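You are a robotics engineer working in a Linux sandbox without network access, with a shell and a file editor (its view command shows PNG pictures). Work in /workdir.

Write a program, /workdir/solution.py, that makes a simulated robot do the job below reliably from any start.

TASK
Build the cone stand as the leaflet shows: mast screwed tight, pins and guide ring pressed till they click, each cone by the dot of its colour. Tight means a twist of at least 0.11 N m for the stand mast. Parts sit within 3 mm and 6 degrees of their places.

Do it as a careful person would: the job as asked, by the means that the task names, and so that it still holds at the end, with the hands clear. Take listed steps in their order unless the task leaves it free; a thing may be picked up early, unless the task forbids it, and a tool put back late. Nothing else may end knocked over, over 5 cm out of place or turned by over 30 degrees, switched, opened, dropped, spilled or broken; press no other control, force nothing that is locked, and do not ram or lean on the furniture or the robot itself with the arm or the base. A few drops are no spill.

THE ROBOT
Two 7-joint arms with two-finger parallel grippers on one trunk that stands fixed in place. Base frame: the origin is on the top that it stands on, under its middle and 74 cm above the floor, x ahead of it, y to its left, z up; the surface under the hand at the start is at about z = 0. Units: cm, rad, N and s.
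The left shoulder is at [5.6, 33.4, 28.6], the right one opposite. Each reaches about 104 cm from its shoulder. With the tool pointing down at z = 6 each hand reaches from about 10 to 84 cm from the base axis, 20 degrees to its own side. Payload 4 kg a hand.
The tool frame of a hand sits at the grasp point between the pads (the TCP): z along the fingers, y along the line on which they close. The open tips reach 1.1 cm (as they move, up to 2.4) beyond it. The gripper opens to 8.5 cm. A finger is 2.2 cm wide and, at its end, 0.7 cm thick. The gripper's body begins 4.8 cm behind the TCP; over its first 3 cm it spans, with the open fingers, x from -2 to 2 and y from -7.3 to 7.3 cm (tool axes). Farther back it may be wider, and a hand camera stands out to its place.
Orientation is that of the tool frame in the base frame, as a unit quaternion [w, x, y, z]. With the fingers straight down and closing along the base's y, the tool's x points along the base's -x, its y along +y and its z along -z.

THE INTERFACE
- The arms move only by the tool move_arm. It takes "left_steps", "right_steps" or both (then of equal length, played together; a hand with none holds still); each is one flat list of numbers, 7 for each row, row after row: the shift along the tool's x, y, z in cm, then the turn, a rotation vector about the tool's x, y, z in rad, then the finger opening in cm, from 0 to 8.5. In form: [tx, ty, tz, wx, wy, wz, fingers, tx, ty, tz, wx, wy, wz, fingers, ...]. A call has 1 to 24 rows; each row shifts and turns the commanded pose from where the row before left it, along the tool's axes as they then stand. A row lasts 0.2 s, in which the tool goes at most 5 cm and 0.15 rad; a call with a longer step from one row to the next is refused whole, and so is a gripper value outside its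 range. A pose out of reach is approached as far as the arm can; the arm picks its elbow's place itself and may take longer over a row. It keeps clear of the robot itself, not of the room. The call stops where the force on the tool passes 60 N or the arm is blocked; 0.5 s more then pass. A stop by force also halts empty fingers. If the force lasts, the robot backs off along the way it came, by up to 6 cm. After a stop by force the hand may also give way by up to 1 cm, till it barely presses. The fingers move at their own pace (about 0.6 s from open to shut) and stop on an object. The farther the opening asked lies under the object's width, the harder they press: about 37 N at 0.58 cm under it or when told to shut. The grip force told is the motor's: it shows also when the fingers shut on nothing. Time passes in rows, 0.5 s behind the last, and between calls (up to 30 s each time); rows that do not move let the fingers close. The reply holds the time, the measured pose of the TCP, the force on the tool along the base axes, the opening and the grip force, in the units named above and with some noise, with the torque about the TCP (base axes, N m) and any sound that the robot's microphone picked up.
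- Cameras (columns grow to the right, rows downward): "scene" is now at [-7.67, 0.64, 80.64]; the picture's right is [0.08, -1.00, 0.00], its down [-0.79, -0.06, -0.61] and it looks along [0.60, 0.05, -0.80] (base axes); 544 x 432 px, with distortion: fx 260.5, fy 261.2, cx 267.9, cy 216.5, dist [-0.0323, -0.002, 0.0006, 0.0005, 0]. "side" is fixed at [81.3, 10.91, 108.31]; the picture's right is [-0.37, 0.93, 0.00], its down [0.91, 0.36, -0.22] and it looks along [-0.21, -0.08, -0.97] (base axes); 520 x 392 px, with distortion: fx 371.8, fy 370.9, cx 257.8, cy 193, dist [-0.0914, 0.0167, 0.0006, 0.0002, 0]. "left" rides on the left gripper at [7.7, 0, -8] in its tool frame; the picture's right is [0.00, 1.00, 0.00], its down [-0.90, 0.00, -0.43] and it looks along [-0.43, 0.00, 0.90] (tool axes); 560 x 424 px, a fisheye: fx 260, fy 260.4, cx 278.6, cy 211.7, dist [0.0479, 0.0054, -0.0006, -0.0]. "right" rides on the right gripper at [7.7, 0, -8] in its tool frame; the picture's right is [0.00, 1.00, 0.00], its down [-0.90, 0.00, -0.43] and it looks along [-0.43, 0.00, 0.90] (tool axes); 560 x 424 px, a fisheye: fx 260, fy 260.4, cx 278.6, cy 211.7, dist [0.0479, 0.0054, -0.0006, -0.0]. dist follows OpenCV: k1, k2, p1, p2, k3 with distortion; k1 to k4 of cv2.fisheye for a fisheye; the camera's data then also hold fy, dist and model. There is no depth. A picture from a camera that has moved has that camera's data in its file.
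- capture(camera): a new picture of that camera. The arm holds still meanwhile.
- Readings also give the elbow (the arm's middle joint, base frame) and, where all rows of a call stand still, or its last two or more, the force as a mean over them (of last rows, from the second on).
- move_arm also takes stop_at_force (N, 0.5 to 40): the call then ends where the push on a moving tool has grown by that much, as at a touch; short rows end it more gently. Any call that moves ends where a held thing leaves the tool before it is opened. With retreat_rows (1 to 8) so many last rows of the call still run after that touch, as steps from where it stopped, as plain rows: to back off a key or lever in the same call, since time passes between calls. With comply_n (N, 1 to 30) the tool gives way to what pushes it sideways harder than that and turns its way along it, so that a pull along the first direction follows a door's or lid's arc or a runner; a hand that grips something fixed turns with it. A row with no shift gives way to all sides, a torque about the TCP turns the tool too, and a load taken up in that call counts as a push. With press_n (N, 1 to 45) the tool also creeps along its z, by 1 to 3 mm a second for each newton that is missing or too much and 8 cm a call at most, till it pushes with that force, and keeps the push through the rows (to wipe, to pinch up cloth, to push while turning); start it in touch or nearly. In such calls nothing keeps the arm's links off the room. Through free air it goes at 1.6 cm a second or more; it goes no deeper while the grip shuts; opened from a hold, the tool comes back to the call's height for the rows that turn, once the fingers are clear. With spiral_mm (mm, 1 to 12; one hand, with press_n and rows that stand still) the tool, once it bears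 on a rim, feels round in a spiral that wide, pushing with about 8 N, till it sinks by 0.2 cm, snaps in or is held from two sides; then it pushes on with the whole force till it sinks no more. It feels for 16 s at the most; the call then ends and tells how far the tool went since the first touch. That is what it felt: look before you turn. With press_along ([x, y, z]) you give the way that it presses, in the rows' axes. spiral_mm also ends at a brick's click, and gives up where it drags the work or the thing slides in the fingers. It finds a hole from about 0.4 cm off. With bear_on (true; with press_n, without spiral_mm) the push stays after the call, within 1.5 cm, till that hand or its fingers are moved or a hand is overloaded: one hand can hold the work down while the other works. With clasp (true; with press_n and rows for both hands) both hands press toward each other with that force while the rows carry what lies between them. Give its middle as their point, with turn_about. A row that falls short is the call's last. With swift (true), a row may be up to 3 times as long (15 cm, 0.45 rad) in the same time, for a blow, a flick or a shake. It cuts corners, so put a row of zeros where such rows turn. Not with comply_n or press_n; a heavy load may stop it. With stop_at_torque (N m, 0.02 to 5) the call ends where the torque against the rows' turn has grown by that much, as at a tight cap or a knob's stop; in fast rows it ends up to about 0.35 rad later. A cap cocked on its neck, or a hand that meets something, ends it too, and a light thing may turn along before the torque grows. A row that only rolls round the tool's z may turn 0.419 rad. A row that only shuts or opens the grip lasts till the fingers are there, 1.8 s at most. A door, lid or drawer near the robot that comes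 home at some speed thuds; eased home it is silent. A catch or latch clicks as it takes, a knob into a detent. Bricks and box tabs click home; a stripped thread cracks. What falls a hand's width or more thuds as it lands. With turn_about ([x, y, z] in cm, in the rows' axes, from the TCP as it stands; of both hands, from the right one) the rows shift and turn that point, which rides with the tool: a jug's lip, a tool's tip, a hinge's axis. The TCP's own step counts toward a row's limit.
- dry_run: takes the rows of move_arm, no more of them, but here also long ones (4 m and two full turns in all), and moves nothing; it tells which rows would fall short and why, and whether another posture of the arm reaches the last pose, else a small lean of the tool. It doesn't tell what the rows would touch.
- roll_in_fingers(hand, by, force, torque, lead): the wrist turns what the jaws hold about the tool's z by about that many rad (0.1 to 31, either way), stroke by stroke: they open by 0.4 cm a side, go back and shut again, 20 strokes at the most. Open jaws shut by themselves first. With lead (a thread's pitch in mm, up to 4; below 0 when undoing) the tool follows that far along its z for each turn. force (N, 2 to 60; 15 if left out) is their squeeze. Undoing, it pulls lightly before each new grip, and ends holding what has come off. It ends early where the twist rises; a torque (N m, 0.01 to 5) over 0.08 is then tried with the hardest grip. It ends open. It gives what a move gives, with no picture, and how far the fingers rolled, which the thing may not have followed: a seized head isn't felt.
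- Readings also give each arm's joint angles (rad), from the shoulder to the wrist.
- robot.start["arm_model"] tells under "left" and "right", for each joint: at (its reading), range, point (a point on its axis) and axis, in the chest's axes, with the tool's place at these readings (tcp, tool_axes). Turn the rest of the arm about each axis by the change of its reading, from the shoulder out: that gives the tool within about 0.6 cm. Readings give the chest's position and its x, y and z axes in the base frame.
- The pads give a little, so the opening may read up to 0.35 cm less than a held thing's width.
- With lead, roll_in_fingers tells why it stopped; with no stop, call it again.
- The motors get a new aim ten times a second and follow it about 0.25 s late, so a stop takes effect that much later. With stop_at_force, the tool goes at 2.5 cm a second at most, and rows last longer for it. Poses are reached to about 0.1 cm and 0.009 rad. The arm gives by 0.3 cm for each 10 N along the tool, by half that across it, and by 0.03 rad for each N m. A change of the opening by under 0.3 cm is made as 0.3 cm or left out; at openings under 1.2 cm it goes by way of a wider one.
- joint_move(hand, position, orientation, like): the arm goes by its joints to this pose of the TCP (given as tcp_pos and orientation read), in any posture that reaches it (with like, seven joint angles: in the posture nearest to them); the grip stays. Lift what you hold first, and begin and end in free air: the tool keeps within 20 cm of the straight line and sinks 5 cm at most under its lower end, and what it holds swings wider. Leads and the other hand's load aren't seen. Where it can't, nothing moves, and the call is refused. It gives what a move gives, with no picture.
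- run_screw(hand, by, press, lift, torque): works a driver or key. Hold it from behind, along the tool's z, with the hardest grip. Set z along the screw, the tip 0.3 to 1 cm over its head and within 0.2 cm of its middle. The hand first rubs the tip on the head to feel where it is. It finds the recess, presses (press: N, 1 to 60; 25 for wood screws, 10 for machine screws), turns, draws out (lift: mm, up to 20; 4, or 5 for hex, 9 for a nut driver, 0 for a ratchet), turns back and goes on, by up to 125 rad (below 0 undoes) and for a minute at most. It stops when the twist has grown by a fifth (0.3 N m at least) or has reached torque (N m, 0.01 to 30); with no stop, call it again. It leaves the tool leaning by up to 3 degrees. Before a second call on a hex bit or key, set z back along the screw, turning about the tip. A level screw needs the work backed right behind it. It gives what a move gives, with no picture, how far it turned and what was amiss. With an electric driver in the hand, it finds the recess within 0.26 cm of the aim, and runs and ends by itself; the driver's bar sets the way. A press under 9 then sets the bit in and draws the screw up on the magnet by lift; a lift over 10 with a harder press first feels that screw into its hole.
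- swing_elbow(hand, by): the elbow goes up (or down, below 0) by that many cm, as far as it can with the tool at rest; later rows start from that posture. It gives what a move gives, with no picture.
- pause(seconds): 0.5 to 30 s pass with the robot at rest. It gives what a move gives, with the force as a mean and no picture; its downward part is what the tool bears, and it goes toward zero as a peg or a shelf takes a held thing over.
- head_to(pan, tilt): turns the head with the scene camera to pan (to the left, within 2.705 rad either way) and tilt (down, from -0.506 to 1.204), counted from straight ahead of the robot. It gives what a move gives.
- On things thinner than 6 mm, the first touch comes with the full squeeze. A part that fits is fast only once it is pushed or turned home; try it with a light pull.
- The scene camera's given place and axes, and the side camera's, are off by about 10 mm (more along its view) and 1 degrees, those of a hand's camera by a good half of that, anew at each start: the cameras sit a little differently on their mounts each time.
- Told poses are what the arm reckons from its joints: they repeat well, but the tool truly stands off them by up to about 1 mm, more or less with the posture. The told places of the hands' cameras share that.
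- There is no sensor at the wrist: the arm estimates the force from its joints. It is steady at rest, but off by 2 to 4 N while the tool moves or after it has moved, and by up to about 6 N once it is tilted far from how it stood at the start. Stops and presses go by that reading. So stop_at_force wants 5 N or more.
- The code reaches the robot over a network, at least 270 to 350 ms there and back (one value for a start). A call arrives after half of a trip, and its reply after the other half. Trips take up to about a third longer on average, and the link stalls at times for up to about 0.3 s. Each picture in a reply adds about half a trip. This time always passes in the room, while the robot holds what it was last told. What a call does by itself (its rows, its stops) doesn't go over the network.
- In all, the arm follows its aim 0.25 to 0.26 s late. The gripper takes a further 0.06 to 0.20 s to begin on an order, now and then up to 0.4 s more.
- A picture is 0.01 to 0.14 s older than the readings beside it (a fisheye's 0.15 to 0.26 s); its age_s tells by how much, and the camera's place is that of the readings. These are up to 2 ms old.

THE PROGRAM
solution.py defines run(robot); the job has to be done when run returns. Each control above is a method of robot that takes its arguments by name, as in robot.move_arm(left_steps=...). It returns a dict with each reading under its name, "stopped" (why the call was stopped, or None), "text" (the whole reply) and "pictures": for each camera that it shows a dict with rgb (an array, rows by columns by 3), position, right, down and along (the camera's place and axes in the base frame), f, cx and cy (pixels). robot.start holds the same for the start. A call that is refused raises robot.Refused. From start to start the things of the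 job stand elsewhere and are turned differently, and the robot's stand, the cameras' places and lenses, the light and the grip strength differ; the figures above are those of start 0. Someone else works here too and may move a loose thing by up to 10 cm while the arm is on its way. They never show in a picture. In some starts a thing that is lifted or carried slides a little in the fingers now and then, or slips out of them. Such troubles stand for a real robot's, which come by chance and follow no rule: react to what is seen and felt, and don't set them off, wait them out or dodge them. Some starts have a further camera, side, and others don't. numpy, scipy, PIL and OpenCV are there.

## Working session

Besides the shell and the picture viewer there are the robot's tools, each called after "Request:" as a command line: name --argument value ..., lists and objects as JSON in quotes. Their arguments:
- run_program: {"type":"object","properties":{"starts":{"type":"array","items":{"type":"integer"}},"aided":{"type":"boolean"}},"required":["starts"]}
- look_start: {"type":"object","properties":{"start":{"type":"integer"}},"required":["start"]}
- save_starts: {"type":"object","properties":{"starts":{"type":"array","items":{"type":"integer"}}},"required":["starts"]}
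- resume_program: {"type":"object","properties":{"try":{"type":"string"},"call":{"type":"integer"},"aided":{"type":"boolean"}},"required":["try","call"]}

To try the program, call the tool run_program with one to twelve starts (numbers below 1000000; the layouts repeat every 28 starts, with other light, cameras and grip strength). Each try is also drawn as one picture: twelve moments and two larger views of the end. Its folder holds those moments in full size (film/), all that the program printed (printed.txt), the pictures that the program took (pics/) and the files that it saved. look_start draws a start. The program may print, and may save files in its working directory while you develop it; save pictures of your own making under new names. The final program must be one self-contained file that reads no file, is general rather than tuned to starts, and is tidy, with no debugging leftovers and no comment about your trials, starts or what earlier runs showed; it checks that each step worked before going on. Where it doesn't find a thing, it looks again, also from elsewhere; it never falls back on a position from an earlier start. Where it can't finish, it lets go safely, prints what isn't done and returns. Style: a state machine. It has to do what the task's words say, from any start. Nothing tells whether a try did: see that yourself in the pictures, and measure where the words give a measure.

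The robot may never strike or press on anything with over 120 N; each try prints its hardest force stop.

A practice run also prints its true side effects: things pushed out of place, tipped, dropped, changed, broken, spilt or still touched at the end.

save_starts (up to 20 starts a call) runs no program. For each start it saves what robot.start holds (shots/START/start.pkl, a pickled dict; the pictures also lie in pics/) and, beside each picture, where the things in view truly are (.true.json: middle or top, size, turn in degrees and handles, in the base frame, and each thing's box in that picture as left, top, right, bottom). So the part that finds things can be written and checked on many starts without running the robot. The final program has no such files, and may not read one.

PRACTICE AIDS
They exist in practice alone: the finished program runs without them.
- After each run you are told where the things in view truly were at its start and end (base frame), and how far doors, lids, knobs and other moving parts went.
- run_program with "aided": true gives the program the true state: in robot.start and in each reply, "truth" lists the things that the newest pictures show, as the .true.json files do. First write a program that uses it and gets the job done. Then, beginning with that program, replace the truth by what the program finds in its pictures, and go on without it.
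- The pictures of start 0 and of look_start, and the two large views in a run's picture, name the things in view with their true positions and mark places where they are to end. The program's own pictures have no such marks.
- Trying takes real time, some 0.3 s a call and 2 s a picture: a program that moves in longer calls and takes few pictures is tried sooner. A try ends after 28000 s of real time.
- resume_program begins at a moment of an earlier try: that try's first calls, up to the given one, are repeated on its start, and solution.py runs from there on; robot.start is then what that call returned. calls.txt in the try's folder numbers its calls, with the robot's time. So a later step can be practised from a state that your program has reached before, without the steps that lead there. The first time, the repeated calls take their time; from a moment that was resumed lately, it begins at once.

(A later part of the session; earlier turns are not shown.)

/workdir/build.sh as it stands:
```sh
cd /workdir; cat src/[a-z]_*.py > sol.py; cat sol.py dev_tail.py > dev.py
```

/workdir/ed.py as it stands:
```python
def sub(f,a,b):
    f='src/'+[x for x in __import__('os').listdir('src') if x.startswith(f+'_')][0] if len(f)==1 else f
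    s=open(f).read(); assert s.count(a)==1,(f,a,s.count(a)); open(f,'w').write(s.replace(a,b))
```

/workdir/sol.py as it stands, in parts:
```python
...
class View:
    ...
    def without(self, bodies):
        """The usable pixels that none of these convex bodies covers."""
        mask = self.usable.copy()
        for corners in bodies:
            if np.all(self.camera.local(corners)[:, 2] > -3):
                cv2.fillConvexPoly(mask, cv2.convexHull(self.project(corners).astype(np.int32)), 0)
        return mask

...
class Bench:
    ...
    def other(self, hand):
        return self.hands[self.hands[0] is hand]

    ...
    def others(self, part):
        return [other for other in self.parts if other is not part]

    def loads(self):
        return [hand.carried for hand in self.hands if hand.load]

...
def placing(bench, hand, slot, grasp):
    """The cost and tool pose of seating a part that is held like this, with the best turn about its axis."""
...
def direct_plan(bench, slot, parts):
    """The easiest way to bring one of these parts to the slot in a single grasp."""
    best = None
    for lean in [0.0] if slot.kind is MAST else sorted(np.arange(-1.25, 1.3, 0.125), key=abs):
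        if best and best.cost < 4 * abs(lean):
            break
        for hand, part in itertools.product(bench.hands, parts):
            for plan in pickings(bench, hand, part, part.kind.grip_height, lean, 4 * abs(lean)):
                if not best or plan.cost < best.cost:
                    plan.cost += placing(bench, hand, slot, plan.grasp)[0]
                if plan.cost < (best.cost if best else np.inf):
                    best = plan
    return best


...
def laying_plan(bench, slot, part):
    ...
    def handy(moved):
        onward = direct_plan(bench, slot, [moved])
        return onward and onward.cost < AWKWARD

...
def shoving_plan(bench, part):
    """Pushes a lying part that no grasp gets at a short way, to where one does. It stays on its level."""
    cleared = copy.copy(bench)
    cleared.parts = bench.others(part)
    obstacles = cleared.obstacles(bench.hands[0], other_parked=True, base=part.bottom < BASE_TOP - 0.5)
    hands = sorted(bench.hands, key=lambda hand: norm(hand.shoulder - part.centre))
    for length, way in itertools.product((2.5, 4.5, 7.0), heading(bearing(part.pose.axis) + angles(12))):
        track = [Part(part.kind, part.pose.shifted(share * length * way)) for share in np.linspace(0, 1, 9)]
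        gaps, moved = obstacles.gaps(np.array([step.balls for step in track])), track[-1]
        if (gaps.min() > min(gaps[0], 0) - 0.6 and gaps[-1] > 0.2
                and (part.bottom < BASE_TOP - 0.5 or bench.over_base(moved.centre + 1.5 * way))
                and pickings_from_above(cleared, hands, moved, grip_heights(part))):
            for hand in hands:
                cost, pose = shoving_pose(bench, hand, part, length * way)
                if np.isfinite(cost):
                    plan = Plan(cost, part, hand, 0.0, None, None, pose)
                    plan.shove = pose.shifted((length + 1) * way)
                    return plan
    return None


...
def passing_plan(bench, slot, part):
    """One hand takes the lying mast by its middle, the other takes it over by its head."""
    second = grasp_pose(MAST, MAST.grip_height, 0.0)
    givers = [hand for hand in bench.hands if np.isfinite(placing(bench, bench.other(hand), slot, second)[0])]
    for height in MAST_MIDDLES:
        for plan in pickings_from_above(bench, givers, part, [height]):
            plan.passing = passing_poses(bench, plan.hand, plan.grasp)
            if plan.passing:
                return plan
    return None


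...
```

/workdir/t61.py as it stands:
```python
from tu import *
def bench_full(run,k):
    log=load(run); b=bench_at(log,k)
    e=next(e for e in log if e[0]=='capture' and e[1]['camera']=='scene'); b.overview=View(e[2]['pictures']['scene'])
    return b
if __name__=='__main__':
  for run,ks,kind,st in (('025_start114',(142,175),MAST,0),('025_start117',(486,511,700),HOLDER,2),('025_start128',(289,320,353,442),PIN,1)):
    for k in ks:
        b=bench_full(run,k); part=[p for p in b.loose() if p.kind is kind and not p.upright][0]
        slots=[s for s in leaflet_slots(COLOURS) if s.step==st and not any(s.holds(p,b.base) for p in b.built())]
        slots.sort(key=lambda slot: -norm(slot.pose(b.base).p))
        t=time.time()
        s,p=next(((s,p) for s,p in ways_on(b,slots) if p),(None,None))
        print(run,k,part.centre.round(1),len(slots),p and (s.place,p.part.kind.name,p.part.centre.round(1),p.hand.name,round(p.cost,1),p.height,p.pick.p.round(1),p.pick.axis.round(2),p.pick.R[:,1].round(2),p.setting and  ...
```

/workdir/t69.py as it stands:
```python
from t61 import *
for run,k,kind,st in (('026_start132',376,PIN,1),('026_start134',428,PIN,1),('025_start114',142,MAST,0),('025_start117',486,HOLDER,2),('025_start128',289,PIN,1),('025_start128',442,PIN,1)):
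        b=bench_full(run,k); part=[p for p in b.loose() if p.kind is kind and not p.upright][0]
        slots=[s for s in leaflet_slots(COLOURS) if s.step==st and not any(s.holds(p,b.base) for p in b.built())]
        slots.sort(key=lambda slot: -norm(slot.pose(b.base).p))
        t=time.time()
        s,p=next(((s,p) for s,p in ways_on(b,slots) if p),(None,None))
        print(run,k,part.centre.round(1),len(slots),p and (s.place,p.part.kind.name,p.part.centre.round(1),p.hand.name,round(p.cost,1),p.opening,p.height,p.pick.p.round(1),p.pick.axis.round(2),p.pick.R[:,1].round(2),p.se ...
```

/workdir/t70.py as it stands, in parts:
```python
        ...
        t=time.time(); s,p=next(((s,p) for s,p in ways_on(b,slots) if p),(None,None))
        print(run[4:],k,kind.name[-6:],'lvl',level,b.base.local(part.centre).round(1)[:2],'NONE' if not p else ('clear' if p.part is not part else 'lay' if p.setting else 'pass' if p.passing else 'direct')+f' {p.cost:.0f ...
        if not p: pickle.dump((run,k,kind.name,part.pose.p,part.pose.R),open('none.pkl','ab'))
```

```bash
cd /workdir; export OMP_NUM_THREADS=1 OPENBLAS_NUM_THREADS=1; python - <<'E'
from ed import sub
sub('f','''    def loads(self):''','''    def without(self, part):
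        """The bench as it will be once a part is taken."""
        bench = copy.copy(self)
        bench.parts = self.others(part)
        return bench

    def loads(self):''')
sub('f','plan.cost += placing(bench, hand, slot, plan.grasp)[0]','plan.cost += placing(bench.without(part), hand, slot, plan.grasp)[0]')
sub('f','onward = direct_plan(bench, slot, [moved])','onward = direct_plan(bench.without(part), slot, [moved])')
sub('f','''    givers = [hand for hand in bench.hands if np.isfinite(placing(bench, bench.other(hand), slot, second)[0])]''','''    givers = [hand for hand in bench.hands
              if np.isfinite(placing(bench.without(part), bench.other(hand), slot, second)[0])]''')
sub('f','''    cleared = copy.copy(bench)
    cleared.parts = bench.others(part)
''','''    cleared = bench.without(part)
''')
sub('t70.py',"'clear' if p.part is not part else","'shove' if p.shove else 'clear' if p.part is not part else")
sub('t70.py',"if not p: pickle","if not p or p.shove: pickle")
E
sh build.sh; python t69.py | tail -1; cat > mc.sh <<'E'
rm -f none.pkl; (timeout 560 python t70.py $1 $3 024_start121 024_start122 024_start123 024_start116 > o1.txt &  timeout 560 python t70.py $2 $3 024_start124 024_start125 024_start126 024_start120 > o2.txt; wait); cat o1.txt o2.txt | awk '{k=$3; for(i=1;i<=NF;i++) if($i ~ /^(NONE|clear|lay|pass|direct|shove)$/) r=$i; if (k ~ /cone/ || $4 ~ /cone/) k="cone"; c[k" "r]++} END{for(x in c) print x,c[x]}' | sort; grep "NONE\|shove" o1.txt o2.txt
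E
sh mc.sh 1 2 24
```

```text
025_start128 442 [64.1  7.1  2.4] 1 (array([5., 5., 0.]), 'pin', array([64.1,  7.1,  2.4]), 'left', np.float64(7.5), 2.6, 3.85, array([64. ,  7.9,  4.7]), array([ 0.07, -0.51, -0.86]), array([-0.99, -0.13,  0.  ]), array([43., -1.,  4.])) 1.3
cone NONE 2
cone clear 5
cone direct 35
cone lay 13
holder NONE 1
holder clear 5
holder lay 32
holder shove 1
mast pass 15
pin NONE 1
pin direct 33
pin lay 29
pin shove 5
o1.txt:start121 379 holder lvl 1.8 [-3.3  1. ] NONE 19s
o1.txt:start123 466 n cone lvl 1.8 [-0.2  5. ] NONE 2s
o1.txt:start116 388 holder lvl 0.45 [-30.2 -13.5] shove 8 op 0.0 6s
o1.txt:start116 264 pin lvl 0.45 [37.5  6.1] shove 6 op 0.0 2s
o2.txt:start124 302 pin lvl 0 [-8.4 18.5] shove 0 op 0.0 2s
o2.txt:start125 265 pin lvl 0 [10.2  9.7] shove 10 op 0.0 3s
o2.txt:start125 297 pin lvl 0.45 [34.2 -2.1] NONE 15s
o2.txt:start125 480 n cone lvl 1.8 [-8.3 -0.9] NONE 3s
o2.txt:start125 205 pin lvl 0 [10.4  2.6] shove 8 op 0.0 9s
o2.txt:start120 207 pin lvl 0.45 [21.5 16.6] shove 3 op 0.0 4s
```

```bash
cd /workdir && ls && wc -l src/*.py sol.py && cat build.sh
```

```text
build.sh
c1.pkl
c2.pkl
cache
cal14.pkl
corr0_left.npy
corr0_right.npy
crop.py
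dev.py
dev_tail.py
e1.py
e2.py
ed.py
exp1.py
explib.sh
lib0.py
m_scene.png
mc.sh
mem.py
memlog.txt
mkresume.py
mock.out
mock.py
mont.py
mounts0.pkl
none.pkl
o1.txt
o2.txt
offs.py
pics
prof.out
prof.py
runs
sh.sh
shots
sol.py
solution.py
src
src_v1
src_v2
src_v3
src_v4
src_v5
src_v6
src_v7
start0
t.py
t1.py
t10.py
t11.py
t12.py
t13.py
t14.py
t15.py
t16.py
t17.py
t18.py
t19.py
t2.py
t20.py
t21.py
t22.py
t23.py
t24.py
t25.py
t26.py
t27.py
t28.py
t29.py
t3.py
t30.py
t31.py
t32.py
t33.py
t34.py
t35.out
t35.py
t36.py
t37.py
t38.py
t39.py
t4.py
t40.py
t41.py
t42.py
t43.py
t44.py
t5.py
t50.py
t51.py
t52.py
t53.py
t54.pkl
t54.py
t55.py
t56.py
t57.py
t58.py
t6.py
t60.py
t61.py
t62.py
t63.py
t64.py
t65.py
t66.py
t67.py
t68.py
t69.py
t7.py
t70.py
t71.py
t72.py
t8.py
t9.py
tr.py
truthlist.py
tu.py
v.png
v2.png
v3.png
vis0.py
   299 src/a_geometry.py
   400 src/b_vision.py
   226 src/c_search.py
   246 src/d_planning.py
   190 src/e_hand.py
   492 src/f_bench.py
   570 src/g_job.py
  2423 sol.py
  4846 total
cd /workdir; cat src/[a-z]_*.py > sol.py; cat sol.py dev_tail.py > dev.py
```

```bash
cd /workdir && cat src/g_job.py
```

```text
# ---------------------------------------------------------------------------- the job

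MAST_TORQUE = 0.22
THREAD_PITCH_MM = 1.25
SETBACKS_PER_PART = 8
MISSES_PER_GRASP = 3
CALIBRATION_VIEWS = ((0, 30, 0), (-1.9, 27, 12), (-0.9, 23, -8), (0, 29, 14), (0.9, 23, 8), (1.9, 27, -12))
BASE_VIEWS = ((0, 0), (-1.5, 12), (1.5, -12), (-0.7, -16), (0.7, 16))


class Job:
    """The state machine. Each state does one step, checks it and returns the next state."""

    def __init__(self, robot):
        self.link = Link(robot)
        self.hands = [Hand(self.link, name) for name in ("left", "right")]
        self.bench = Bench(self.hands)
        self.slots = self.slot = self.plan = self.hand = None
        self.focus = None                   # where a part went missing
        self.base_lost = self.base_sought = False
        self.views = []
        self.setbacks = collections.Counter()
        self.misses = 0                     # failed attempts with the part in its present grasp

    def run(self):
        state = self.overlook
        while state:
            try:
                state = state()
            except Setback as setback:
                print(f"{state.__name__}: {setback}")
                self.setbacks[self.slot] += 1
                self.base_lost |= isinstance(setback, BaseLost)
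                state = self.recover if self.setbacks[self.slot] <= SETBACKS_PER_PART else self.give_up

    def open_slots(self):
        filled = [part.slot for part in self.bench.parts]
        return [slot for slot in self.slots if slot not in filled]

    # ---- finding things

    def overlook(self):
        """Moves the arms out of the head camera's way and finds the base and the leaflet."""
        for hand in self.hands:
            hand.shift(max(32 - hand.pose.p[2], 0) * Z)
        for hand in self.hands:
            self.bench.park(hand)
        for pan, tilt in ((0, 1.05), (0.45, 0.9), (-0.45, 0.9)):
            self.link.call("head_to", pan=pan, tilt=tilt)
            view = View(self.link.picture("scene"))
            base, score = find_base(view, 50 * X, 45)
            leaflet, match = find_leaflet(view, base)
            if score > 0.4 and match > 0.4:
                self.bench.overview, self.bench.base, self.bench.leaflet = view, base, leaflet
                self.bench.unseen = 10.5
                return self.calibrate
        raise Setback("the base and the leaflet are not to be seen")

    def calibrate(self):
        """Finds each hand camera's place on its tool, and the base's pose, from views of the base."""
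        bench, self.views = self.bench, []
        rough = bench.base
        for hand in self.hands:
            views, sightings = [], []
            for twist, distance, aside in CALIBRATION_VIEWS:
                view = bench.look_at(bench.base.p, distance, hand, twist, aside * hand.side)
                found = view and sight_base(view, refind_base(view, bench.base))
                if found:
                    bench.base = found[0]
                    views.append(view)
                    sightings.append(found[1])
            if len(views) < 4:
                raise Setback(f"the {hand.name} camera does not make out the base")
            mount, base, errors = fit_mount(views, sightings, bench.base)
            if max(errors) > 1.2:
                raise Setback("the views of the base do not agree")
            hand.mount, bench.base = mount, base
            for view in views:
                view.remount(mount)
            self.views += views
        eye = bench.overview.camera.p
        bench.overview.camera = bench.overview.camera.turned(swing(rough.p - eye, bench.base.p - eye), eye)
        bench.leaflet = find_leaflet(bench.overview, bench.base)[0]
        bench.colours = dot_colours(self.views, bench.base)
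        self.slots = leaflet_slots(bench.colours)
        return self.survey

    def survey(self):
        """Looks at the focus, then over the whole table and again from elsewhere, until no part is missing."""
        bench, rounds = self.bench, []
        if self.focus is not None:
            middle = self.focus + self.slot.entry / 2 * bench.over_base(self.focus) * Z
            twists = vec(-1.6, -0.5, 0.5, 1.6) + bench.random.uniform(-0.3, 0.3, 4)
            rounds.append([(middle + 7 * heading(2.5 * twist), twist) for twist in twists])
        shift = bench.random.uniform(-6, 6, 3) * [1, 1, 0] * bool(self.setbacks)
        for xs, ys in (((24, 48, 72), (-46, -23, 0, 23, 46)), ((16, 38, 60, 78), (-35, -12, 12, 35))):
            aims = filter(bench.beside_leaflet, (vec(x, y, 0) + shift for x in xs for y in ys))
            rounds.append([(aim, None) for aim in sorted(aims, key=bearing)])
        views, self.views = self.views, []
        for aims in rounds:
            views += filter(None, [bench.look_at(aim, 34, twist=twist) for aim, twist in aims])
            if self.slot:
                bench.search_slot(views, self.slot)
            bench.update(views)
            if bench.complete():
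                self.focus = None
                break
        bench.unseen = -9.0
        return self.choose

    def relocate(self):
        """Finds the base again, from above everything that stands on it."""
        bench = self.bench
        bench.unseen = max([BASE_TOP, *(part.top for part in bench.parts if bench.over_base(part.centre))])
        for hand in self.hands:
            hand.shift(max(bench.unseen + 4 - hand.body()[:, 2].min(), 0) * Z)
        views = [hand.look() for hand in self.hands if hand.load]
        free = [hand for hand in self.hands if not hand.load]
        for (twist, aside), hand in itertools.product(BASE_VIEWS, free):
            view = bench.look_at(bench.base.p, 42, hand, twist, aside * hand.side)
            views += [view] * bool(view)
            if view and len(views) > 1 and bench.spot_base(views):
                self.base_lost, self.base_sought, bench.unseen = False, True, -9.0
                return self.onward() if bench.loads() else self.survey
        raise Setback("the base is not to be seen")

    # ---- fetching a part

    def choose(self):
        """Picks the next slot in the leaflet's order, and a part and a grasp for it."""
        bench, slots = self.bench, self.open_slots()
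        if not slots:
            return self.inspect
        slots = [slot for slot in slots if slot.step == slots[0].step]
        slots.sort(key=lambda slot: -norm(slot.pose(bench.base).p))
        for slot, plan in ways_on(bench, slots):
            if plan and not ((plan.setting or plan.shove) and self.setbacks[slot] >= SETBACKS_PER_PART):
                self.link.clicked &= slot is self.slot and slot.holds(plan.part, bench.base)
                self.slot, self.plan, self.hand, bench.awaited = slot, plan, plan.hand, slot
                self.misses, self.base_sought = 0, False
                return self.approach
        bench.blocked.clear()
        raise Setback(f"no {slots[0].kind.name} is found within reach")

    def approach(self):
        """Goes above the part and makes sure that it and its neighbours are where they were seen."""
        bench, hand, plan = self.bench, self.hand, self.plan
        bench.park(bench.other(hand))
        if hand.wound_up:
            bench.park(hand)
        hand.asked = plan.opening
        bench.blocked.append(plan.pick)
        bench.travel(hand, plan.pick.shifted(plan.rise))
        self.focus = plan.part.centre * [1, 1, 0]
        if plan.shove:
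            return self.shove
        view, others = hand.look(), bench.others(plan.part)
        part, share = fit_resting([view], plan.part, others, 0.3)
        if share < (0.4 if self.setbacks[self.slot] else 0.55) or presence([view], part, others)[1] < 0.45:
            bench.parts = others
            raise Setback(f"the {part.kind.name} is not where it was")
        for other in bench.loose():
            seen, fill = presence([view], other, bench.others(other))
            if norm(other.centre - part.centre) < 18 and seen > 0.9 and fill < 0.25:
                bench.parts.remove(other)
                raise Setback(f"a {other.kind.name} nearby is not where it was")
        plan.pick = part.pose @ plan.part.pose.inverse() @ plan.pick
        plan.part.pose = part.pose
        return self.grasp

    def shove(self):
        """Pushes a part along with the shut fingers, toward where it can be taken."""
        hand, plan = self.hand, self.plan
        self.setbacks[self.slot] += 1
        if not hand.shift(plan.pick.p - hand.pose.p, 0.5, stop_at_force=7):
            hand.shift(plan.shove.p - hand.pose.p, 0.5, stop_at_force=7)
        hand.shift(plan.rise)
        hand.asked, self.focus = 8.5, hand.pose.p * [1, 1, 0]
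        self.bench.parts.remove(plan.part)
        return self.relocate

    def grasp(self):
        bench, hand, plan = self.bench, self.hand, self.plan
        kind = plan.part.kind
        hand.glide(plan.pick.shifted(plan.rise))
        if hand.shift(plan.pick.p + 0.15 * Z - hand.pose.p, 0.5, stop_at_force=9):
            raise Setback(f"the fingers met something on their way to the {kind.name}")
        hand.centre(0 * Z, plan.pick.p)
        if not hand.closes_on(kind.width(plan.height)):
            raise Setback(f"the fingers closed to {hand.opening} cm, not on the {kind.name}")
        bench.parts.remove(plan.part)
        held = hand.pose.inverse() @ plan.part.pose
        hand.load = Part(kind, held.shifted(-held.at(plan.height)[1] * Y))
        half_in = self.slot.holds(plan.part, bench.base)
        if not half_in:
            hand.shift(min(plan.rise[2], 5) * Z, 1.2)
        bench.blocked.pop()
        if half_in:
            return self.steady if kind is MAST else self.align
        return self.onward()

    def onward(self):
        """The state that takes the part in hand further."""
        return self.hand_over if self.plan.passing else self.set_aside if self.plan.setting else self.carry

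    def set_aside(self):
        """Sets a part down on the bare table, so that it or its neighbour is easier to take."""
        hand = self.hand
        self.setbacks[self.slot] += 1
        self.bench.travel(hand, self.plan.setting.shifted(5 * Z))
        hand.glide(self.plan.setting)
        hand.shift(-(SETTING_GAP + 0.5) * Z, 0.15, stop_at_force=6)
        self.focus = hand.carried.centre * [1, 1, 0]
        self.let_go(hand.carried)
        return self.survey

    def fit_load(self, hand, views):
        """Refits the part in a hand. Gives it, the share of matching outline and whether it has slid."""
        tool = next(view.tool for view in views if view.hand is hand)
        part, share, slid = fit_held(views, Part(hand.load.kind, tool @ hand.load.pose), tool, self.bench.parts)
        return Part(part.kind, tool.inverse() @ part.pose), share, slid

    def hand_over(self):
        """Passes the mast from the hand that has it by its middle to the one that will screw it in."""
        bench, giver, taker = self.bench, self.hand, self.bench.other(self.hand)
        give, take = self.plan.passing
        bench.travel(giver, give)
        taker.asked = MAST.opening
        bench.travel(taker, take.shifted(-5.5 * take.axis))
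        views = [giver.look(), taker.look()]
        giver.load, share, _ = self.fit_load(giver, views)
        if share < 0.3:
            raise Setback("the mast is not in the fingers as it was taken")
        mast = giver.carried.pose
        take = take.turned(swing(-take.axis, mast.axis), take.p)
        take = Pose(mast.at(grasp_pose(MAST, MAST.grip_height, 0.0).p[2]), take.R)
        taker.glide(take.shifted(-5.5 * take.axis))
        if taker.shift(take.p - taker.pose.p, 0.5, stop_at_force=9):
            raise Setback("the fingers met the mast's head")
        taker.centre(0 * Z, take.p)
        if not taker.closes_on(MAST.grip_width):
            raise Setback("the second hand missed the mast")
        taker.load, giver.load = Part(MAST, taker.pose.inverse() @ giver.carried.pose), None
        self.hand, self.plan.passing = taker, None
        giver.grip(MAST.opening)
        giver.shift(-6 * giver.pose.axis)
        taker.load = self.fit_load(taker, [giver.look(), taker.look()])[0]
        return self.carry

    # ---- building it in

    def hover(self, slots):
        """Brings the part over the first of these slots that its grasp allows; returns whether there is one."""
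        bench, hand = self.bench, self.hand
        bench.park(bench.other(hand))
        for slot in slots:
            cost, pose = placing(bench, hand, slot, hand.load.pose.inverse())
            if np.isfinite(cost):
                bench.travel(hand, pose.shifted(slot.travel()))
                return True
        return False

    def carry(self):
        if not self.hover([self.slot]):
            self.misses = MISSES_PER_GRASP
            raise Setback(f"the {self.slot.kind.name} can't be brought to its place in this grasp")
        return self.examine

    def side_view(self, first, aim):
        """The other hand's view of a point near the base, placed so that both views agree on the base."""
        bench = self.bench
        view = bench.look_across(aim, first)
        base = view and bench.base_in(view, self.slot.kind is RING)
        if base:
            view.camera = bench.base @ base.inverse() @ view.camera
        return view

    def examine(self):
        """Measures the base and the part in one picture, and in case of doubt also from the side."""
        bench, hand, kind = self.bench, self.hand, self.slot.kind
        view = hand.look()
        if not bench.track_base(view, kind is RING) and not self.base_sought:
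            raise BaseLost("the base is not where it was")
        load, share, doubt = (hand.load, 1, True) if kind in (MAST, PIN) else self.fit_load(hand, [view])
        side = (doubt or self.misses or share < 0.5) and self.side_view(view, hand.carried.pose.at(0.5))
        if side:
            load, share, _ = self.fit_load(hand, [view, side])
        if share < 0.3:
            self.misses += 1
            raise Setback(f"the {kind.name} is not in the fingers as it was taken")
        hand.load = load
        if side and self.misses and kind is HOLDER:
            self.slot.lean = bench.pin_lean([view, side], self.slot)
        return self.steady if kind is MAST else self.align

    def steady(self):
        """The free hand pins the base down with its fingertips, so that it doesn't turn with the mast."""
        bench, helper = self.bench, self.bench.other(self.hand)
        pose = steadying_pose(bench, helper)
        if pose is None:
            raise Setback("the free hand can't reach the base")
        helper.asked = 0
        bench.travel(helper, pose.shifted(3.5 * Z))
        if not bench.track_base(self.hand.look()) or not helper.shift(-4.5 * Z, 0.3, stop_at_force=6):
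            raise BaseLost("the base is not under the free hand")
        helper.press(14, 8, bear_on=True)
        if not bench.track_base(self.hand.look()):
            raise BaseLost("the base is not where it was")
        return self.align

    def engaged(self):
        """Whether the part in hand has entered its slot."""
        return self.link.clicked or self.slot.holds(self.hand.carried, self.bench.base)

    def align(self):
        """Brings the part upright and in line with its slot, just over it unless it is in already."""
        hand, slot, base = self.hand, self.slot, self.bench.base
        part, place = hand.carried.pose, slot.pose(base, slot.entry + 0.7).p + slot.lean
        if self.engaged():
            place = slot.pose(base, self.height()).p
        if place[2] > part.p[2]:
            hand.shift((place[2] - part.p[2]) * Z, 0.5)
        part = Pose(place, turn(swing(part.axis, Z)) @ part.R)
        if slot.kind is RING:
            part = part.turned(wrap(base.yaw - part.yaw, np.pi / 2) * Z, part.p)
        hand.glide(part @ hand.load.pose.inverse(), 1.0)
        hand.centre(hand.load.pose.p, part.p)
        return self.insert if self.engaged() else self.enter

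    def height(self):
        return self.hand.carried.pose.p[2]

    def lower(self, floor):
        """Lowers the part until it bears on something, or down to this height."""
        for force in (6, 8, 10):
            before = self.height()
            self.hand.shift(min(floor - before, -0.1) * Z, 0.33, stop_at_force=force)
            if self.height() < floor + 1.3 or self.height() > before - 0.7:
                break

    def enter(self):
        """Lowers the part slowly into the mouth of its slot, with a push only if it is held firmly."""
        def depth():
            return np.inf if self.link.clicked else slot.entry - self.height()

        hand, slot, firm = self.hand, self.slot, self.slot.kind not in TAPERED
        hand.shift((slot.entry - 0.8 - self.height()) * Z, 0.12, stop_at_force=6)
        if firm and depth() < 0.45:
            hand.press(12)
        if firm and 0.15 < depth() < 0.45:
            hand.press(20)
        if self.misses > 1 and depth() < 0.35:
            hand.press(9, spiral_mm=3)
        if depth() < 0.35:
            hand.ease()
        if depth() < 0.35:
            raise Setback(f"the {slot.kind.name} does not go in")
        if slot.lean.any() and self.height() > slot.seat + 3:
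            hand.shift(-slot.lean - 1.5 * Z, 0.12, stop_at_force=8)
        return self.insert

    def insert(self):
        slot = self.slot
        self.lower(slot.seat - 0.3)
        if self.height() > slot.seat + 1.0 and not self.link.clicked:
            raise Setback(f"the {slot.kind.name} does not go down to its seat")
        if self.height() < slot.seat - 0.2 and not self.link.clicked and slot.kind not in TAPERED:
            self.hand.shift(slot.travel(), 0.5)
            raise BaseLost(f"the {slot.kind.name} does not meet its seat")
        return {MAST: self.start_thread, PIN: self.click, RING: self.click}.get(slot.kind, self.settle)

    def settle(self):
        """Centres a part that has play on its seat."""
        bench, hand, kind = self.bench, self.hand, self.slot.kind
        view, held = hand.look(), hand.carried.pose
        bench.track_base(view)
        held = held.shifted((self.slot.seat - held.p[2]) * Z)
        part, share = fit_part([view], kind, held, bench.parts, [0.15, 0.15, 0.02, 0.005, 0.005, 1e-3])
        if share > 0.55:
            hand.load.pose = view.tool.inverse() @ part.pose
        middle = hand.load.centre
        hand.centre(middle, vec(*self.slot.pose(bench.base).p[:2], hand.pose.apply(middle)[2]))
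        return self.release

    def click(self):
        """Presses ever harder until the part clicks, and then right home."""
        hand = self.hand
        for force in (16, 24, 31, 38, 45):
            if not self.link.clicked:
                hand.press(force)
        if not self.link.clicked:
            hand.shift(0.6 * hand.pressing_way, 0.2, stop_at_force=10)
        hand.press(16)
        return self.release

    def start_thread(self):
        """Gives the mast its first half turn without letting go of it."""
        bench, hand = self.bench, self.hand
        tool, mast = hand.pose, hand.carried.pose
        turns = np.arange(0.14, min(hand.twist(hand.here[None])[0] + 1.9, 3.4), 0.14)
        hand.follow([tool.turned(-angle * mast.axis, mast.p) for angle in turns],
                    press_n=8, stop_at_torque=MAST_TORQUE)
        bench.parts.append(Part(MAST, self.slot.pose(bench.base, self.slot.seat + 0.4)))
        hand.load, self.focus = None, bench.base.p
        hand.grip(3.2)
        return self.tighten

    def tighten(self):
        """Rolls the mast down, with the hand centred on it anew for each turn, until it is tight twice."""
        bench, hand = self.bench, self.hand
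        mast, tight = bench.parts[-1], 0
        for _ in range(12):
            view = hand.look()
            if not bench.track_base(view):
                raise BaseLost("the base is not where it was")
            if presence([view], mast, bench.others(mast))[1] < 0.5:
                raise Setback("the mast does not stand on its stud")
            grasp = mast.pose.at(grasp_pose(MAST, MAST.grip_height, 0.0).p[2])
            hand.glide(Pose(grasp, turn(swing(hand.pose.axis, -Z)) @ hand.pose.R))
            hand.centre(0 * Z, grasp)
            reply = self.link.call("roll_in_fingers", hand=hand.name, by=6.5, lead=THREAD_PITCH_MM,
                                   torque=MAST_TORQUE)
            hand.asked, rolled = hand.opening, reply["fingers rolled"]
            mast.pose.p[2] = max(mast.pose.p[2] - rolled * THREAD_PITCH_MM / (20 * np.pi), self.slot.seat)
            tight = tight + 1 if "torque" in str(reply["stopped"]) else 0
            if tight > 1 and rolled < 1.5:
                bench.parts.remove(mast)
                return self.release
        raise Setback("the mast does not get tight")

    def let_go(self, part):
        """Opens the fingers and lifts them clear of the part."""
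        hand = self.hand
        hand.ease()
        hand.load = None
        self.bench.parts.append(part)
        hand.grip(part.kind.opening)
        hand.shift((part.top + HEADROOM - hand.pose.p[2]) * Z, 1.5)

    def release(self):
        part = Part(self.slot.kind, self.slot.pose(self.bench.base))
        part.slot = self.slot
        self.let_go(part)
        if part.kind is MAST:
            self.bench.other(self.hand).shift(4 * Z)
        return self.verify

    def seated(self, part, views, aside, height=0.45):
        """Whether the views show a built-in part in its place, and the part as they show it, if at all."""
        others = self.bench.others(part)
        rise, lean = (0.25, 0.03) if len(views) > 1 else (0.02, 0.006)
        spread = [0.15, 0.15, rise, lean, lean, 0.05 if part.kind is RING else 1e-3]
        fitted, share = fit_part(views, part.kind, part.pose, others, spread)
        seen, fill = presence(views, fitted, others)
        if seen < 0.5:
            return True, part
        if share < 0.3 or fill < 0.4:
            return False, None
        miss = fitted.centre - part.centre
        return norm(miss[:2]) < aside and miss[2] < height and fitted.pose.tilt < 0.08, fitted

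    def check_seat(self, part, views, aside, height=0.45):
        """Takes a built-in part for a loose or a missing one unless the views show it in its place."""
        home, fitted = self.seated(part, views, aside, height)
        if not home:
            self.bench.parts = self.bench.others(part) + [fitted] * bool(fitted)
            self.slot, self.focus = part.slot, None if fitted else part.centre * [1, 1, 0]
            raise Setback(f"the {part.kind.name} is not home")

    def verify(self):
        """Looks at the part just set down; in case of doubt, or if it did not click, also from the side."""
        bench, part, view = self.bench, self.bench.parts[-1], self.hand.look()
        tracked = bench.track_base(view, part.kind is RING)
        aside = 0.35 if part.kind in (MAST, RING) else 0.2 + 0.04 * self.setbacks[self.slot]
        silent = part.kind in (PIN, RING) and not self.link.clicked
        if silent or not self.seated(part, [view], aside)[0]:
            if not tracked and not self.base_sought:
                fast = self.link.clicked or part.kind is MAST
                part.slot, self.focus = part.slot if fast else None, part.centre * [1, 1, 0]
                raise BaseLost("the base is not where it was")
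            views = [view, *filter(None, [self.side_view(view, part.centre)])]
            self.check_seat(part, views, aside, 0.2 if silent else 0.45)
        self.focus = None
        return self.choose

    def inspect(self):
        """Checks the finished stand from several sides."""
        bench = self.bench
        sights = [bench.look_at(bench.base.at(8) + 3 * hand.side * Y, 36, hand, twist, aside)
                  for hand in self.hands for twist, aside in ((-1.2, 14), (1.2, -14))]
        views = list(filter(None, sights))
        for part in bench.built():
            if part.kind not in (PIN, HOLDER):
                self.check_seat(part, views, 0.45)
        return self.finish

    # ---- ending, and what follows a setback

    def recover(self):
        """Gets the hands free, then goes on from what they hold. A part that is in its slot stays there."""
        if self.slots is None:
            return self.overlook
        self.misses += 1
        for hand in self.hands:
            if hand.load and not hand.holding:
                hand.load, self.focus = None, hand.pose.p * [1, 1, 0]
            stays = hand.load and self.engaged() and self.height() < self.slot.seat + 4
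            if stays and (self.misses >= MISSES_PER_GRASP or self.base_lost):
                self.focus = hand.carried.centre * [1, 1, 0]
                self.let_go(hand.carried)
            elif not hand.load and self.bench.close_by(hand):
                if hand.holding:
                    hand.grip(min(hand.opening + 1.5, 8.5))
                hand.shift(-5 * hand.pose.axis, 0.5, stop_at_force=12)
        if not any(hand.load for hand in self.hands):
            for hand in self.hands:
                hand.asked = 8.5
            begun = self.slot and any(self.slot.holds(part, self.bench.base) for part in self.bench.loose())
            return self.relocate if self.base_lost else self.choose if begun and self.focus is None else self.survey
        over_slot = norm((self.hand.carried.pose.p - self.slot.pose(self.bench.base).p)[:2]) < 1.5
        if over_slot and self.misses <= MISSES_PER_GRASP and not self.base_lost:
            return self.examine
        self.hand.shift(2.5 * Z, 0.5, stop_at_force=12)
        if self.base_lost:
            return self.relocate
        return self.put_down if self.misses > MISSES_PER_GRASP else self.onward()

    def put_down(self):
        """Stands the part on the bare table, to take it anew."""
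        bench, kind = self.bench, self.hand.load.kind
        if not self.hover(Slot(None, kind, bench.base.local(place), 3.0, 1.0) for place in bench.bare_places()):
            raise Setback(f"the {kind.name} can't be put down in this grasp")
        self.lower(-0.3)
        self.focus = self.hand.carried.centre * [1, 1, 0]
        self.let_go(self.hand.carried)
        return self.survey

    def give_up(self):
        """Puts down what is held, takes the hands away and tells what is left to do."""
        steps = [self.put_down] if self.hand and self.hand.load and not self.plan.passing else []
        for step in steps + [self.withdraw]:
            try:
                step()
            except Setback as setback:
                print(f"give_up: {setback}")
        left = [slot.kind.name for slot in self.open_slots()] if self.slots else ["everything"]
        print("Not done:", ", ".join(left) or "the last check of the stand")
        return None

    def withdraw(self):
        for hand in self.hands:
            if hand.load:
                hand.shift(-hand.carried.bottom * Z, 0.5, stop_at_force=8)
                hand.load = None
            if hand.holding:
                hand.grip(min(hand.opening + 2, 8.5))
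                hand.shift(8 * Z)
        for hand in self.hands:
            self.bench.park(hand)

    def finish(self):
        self.withdraw()
        print("The cone stand is built.")
        return None


def run(robot):
    Job(robot).run()
```

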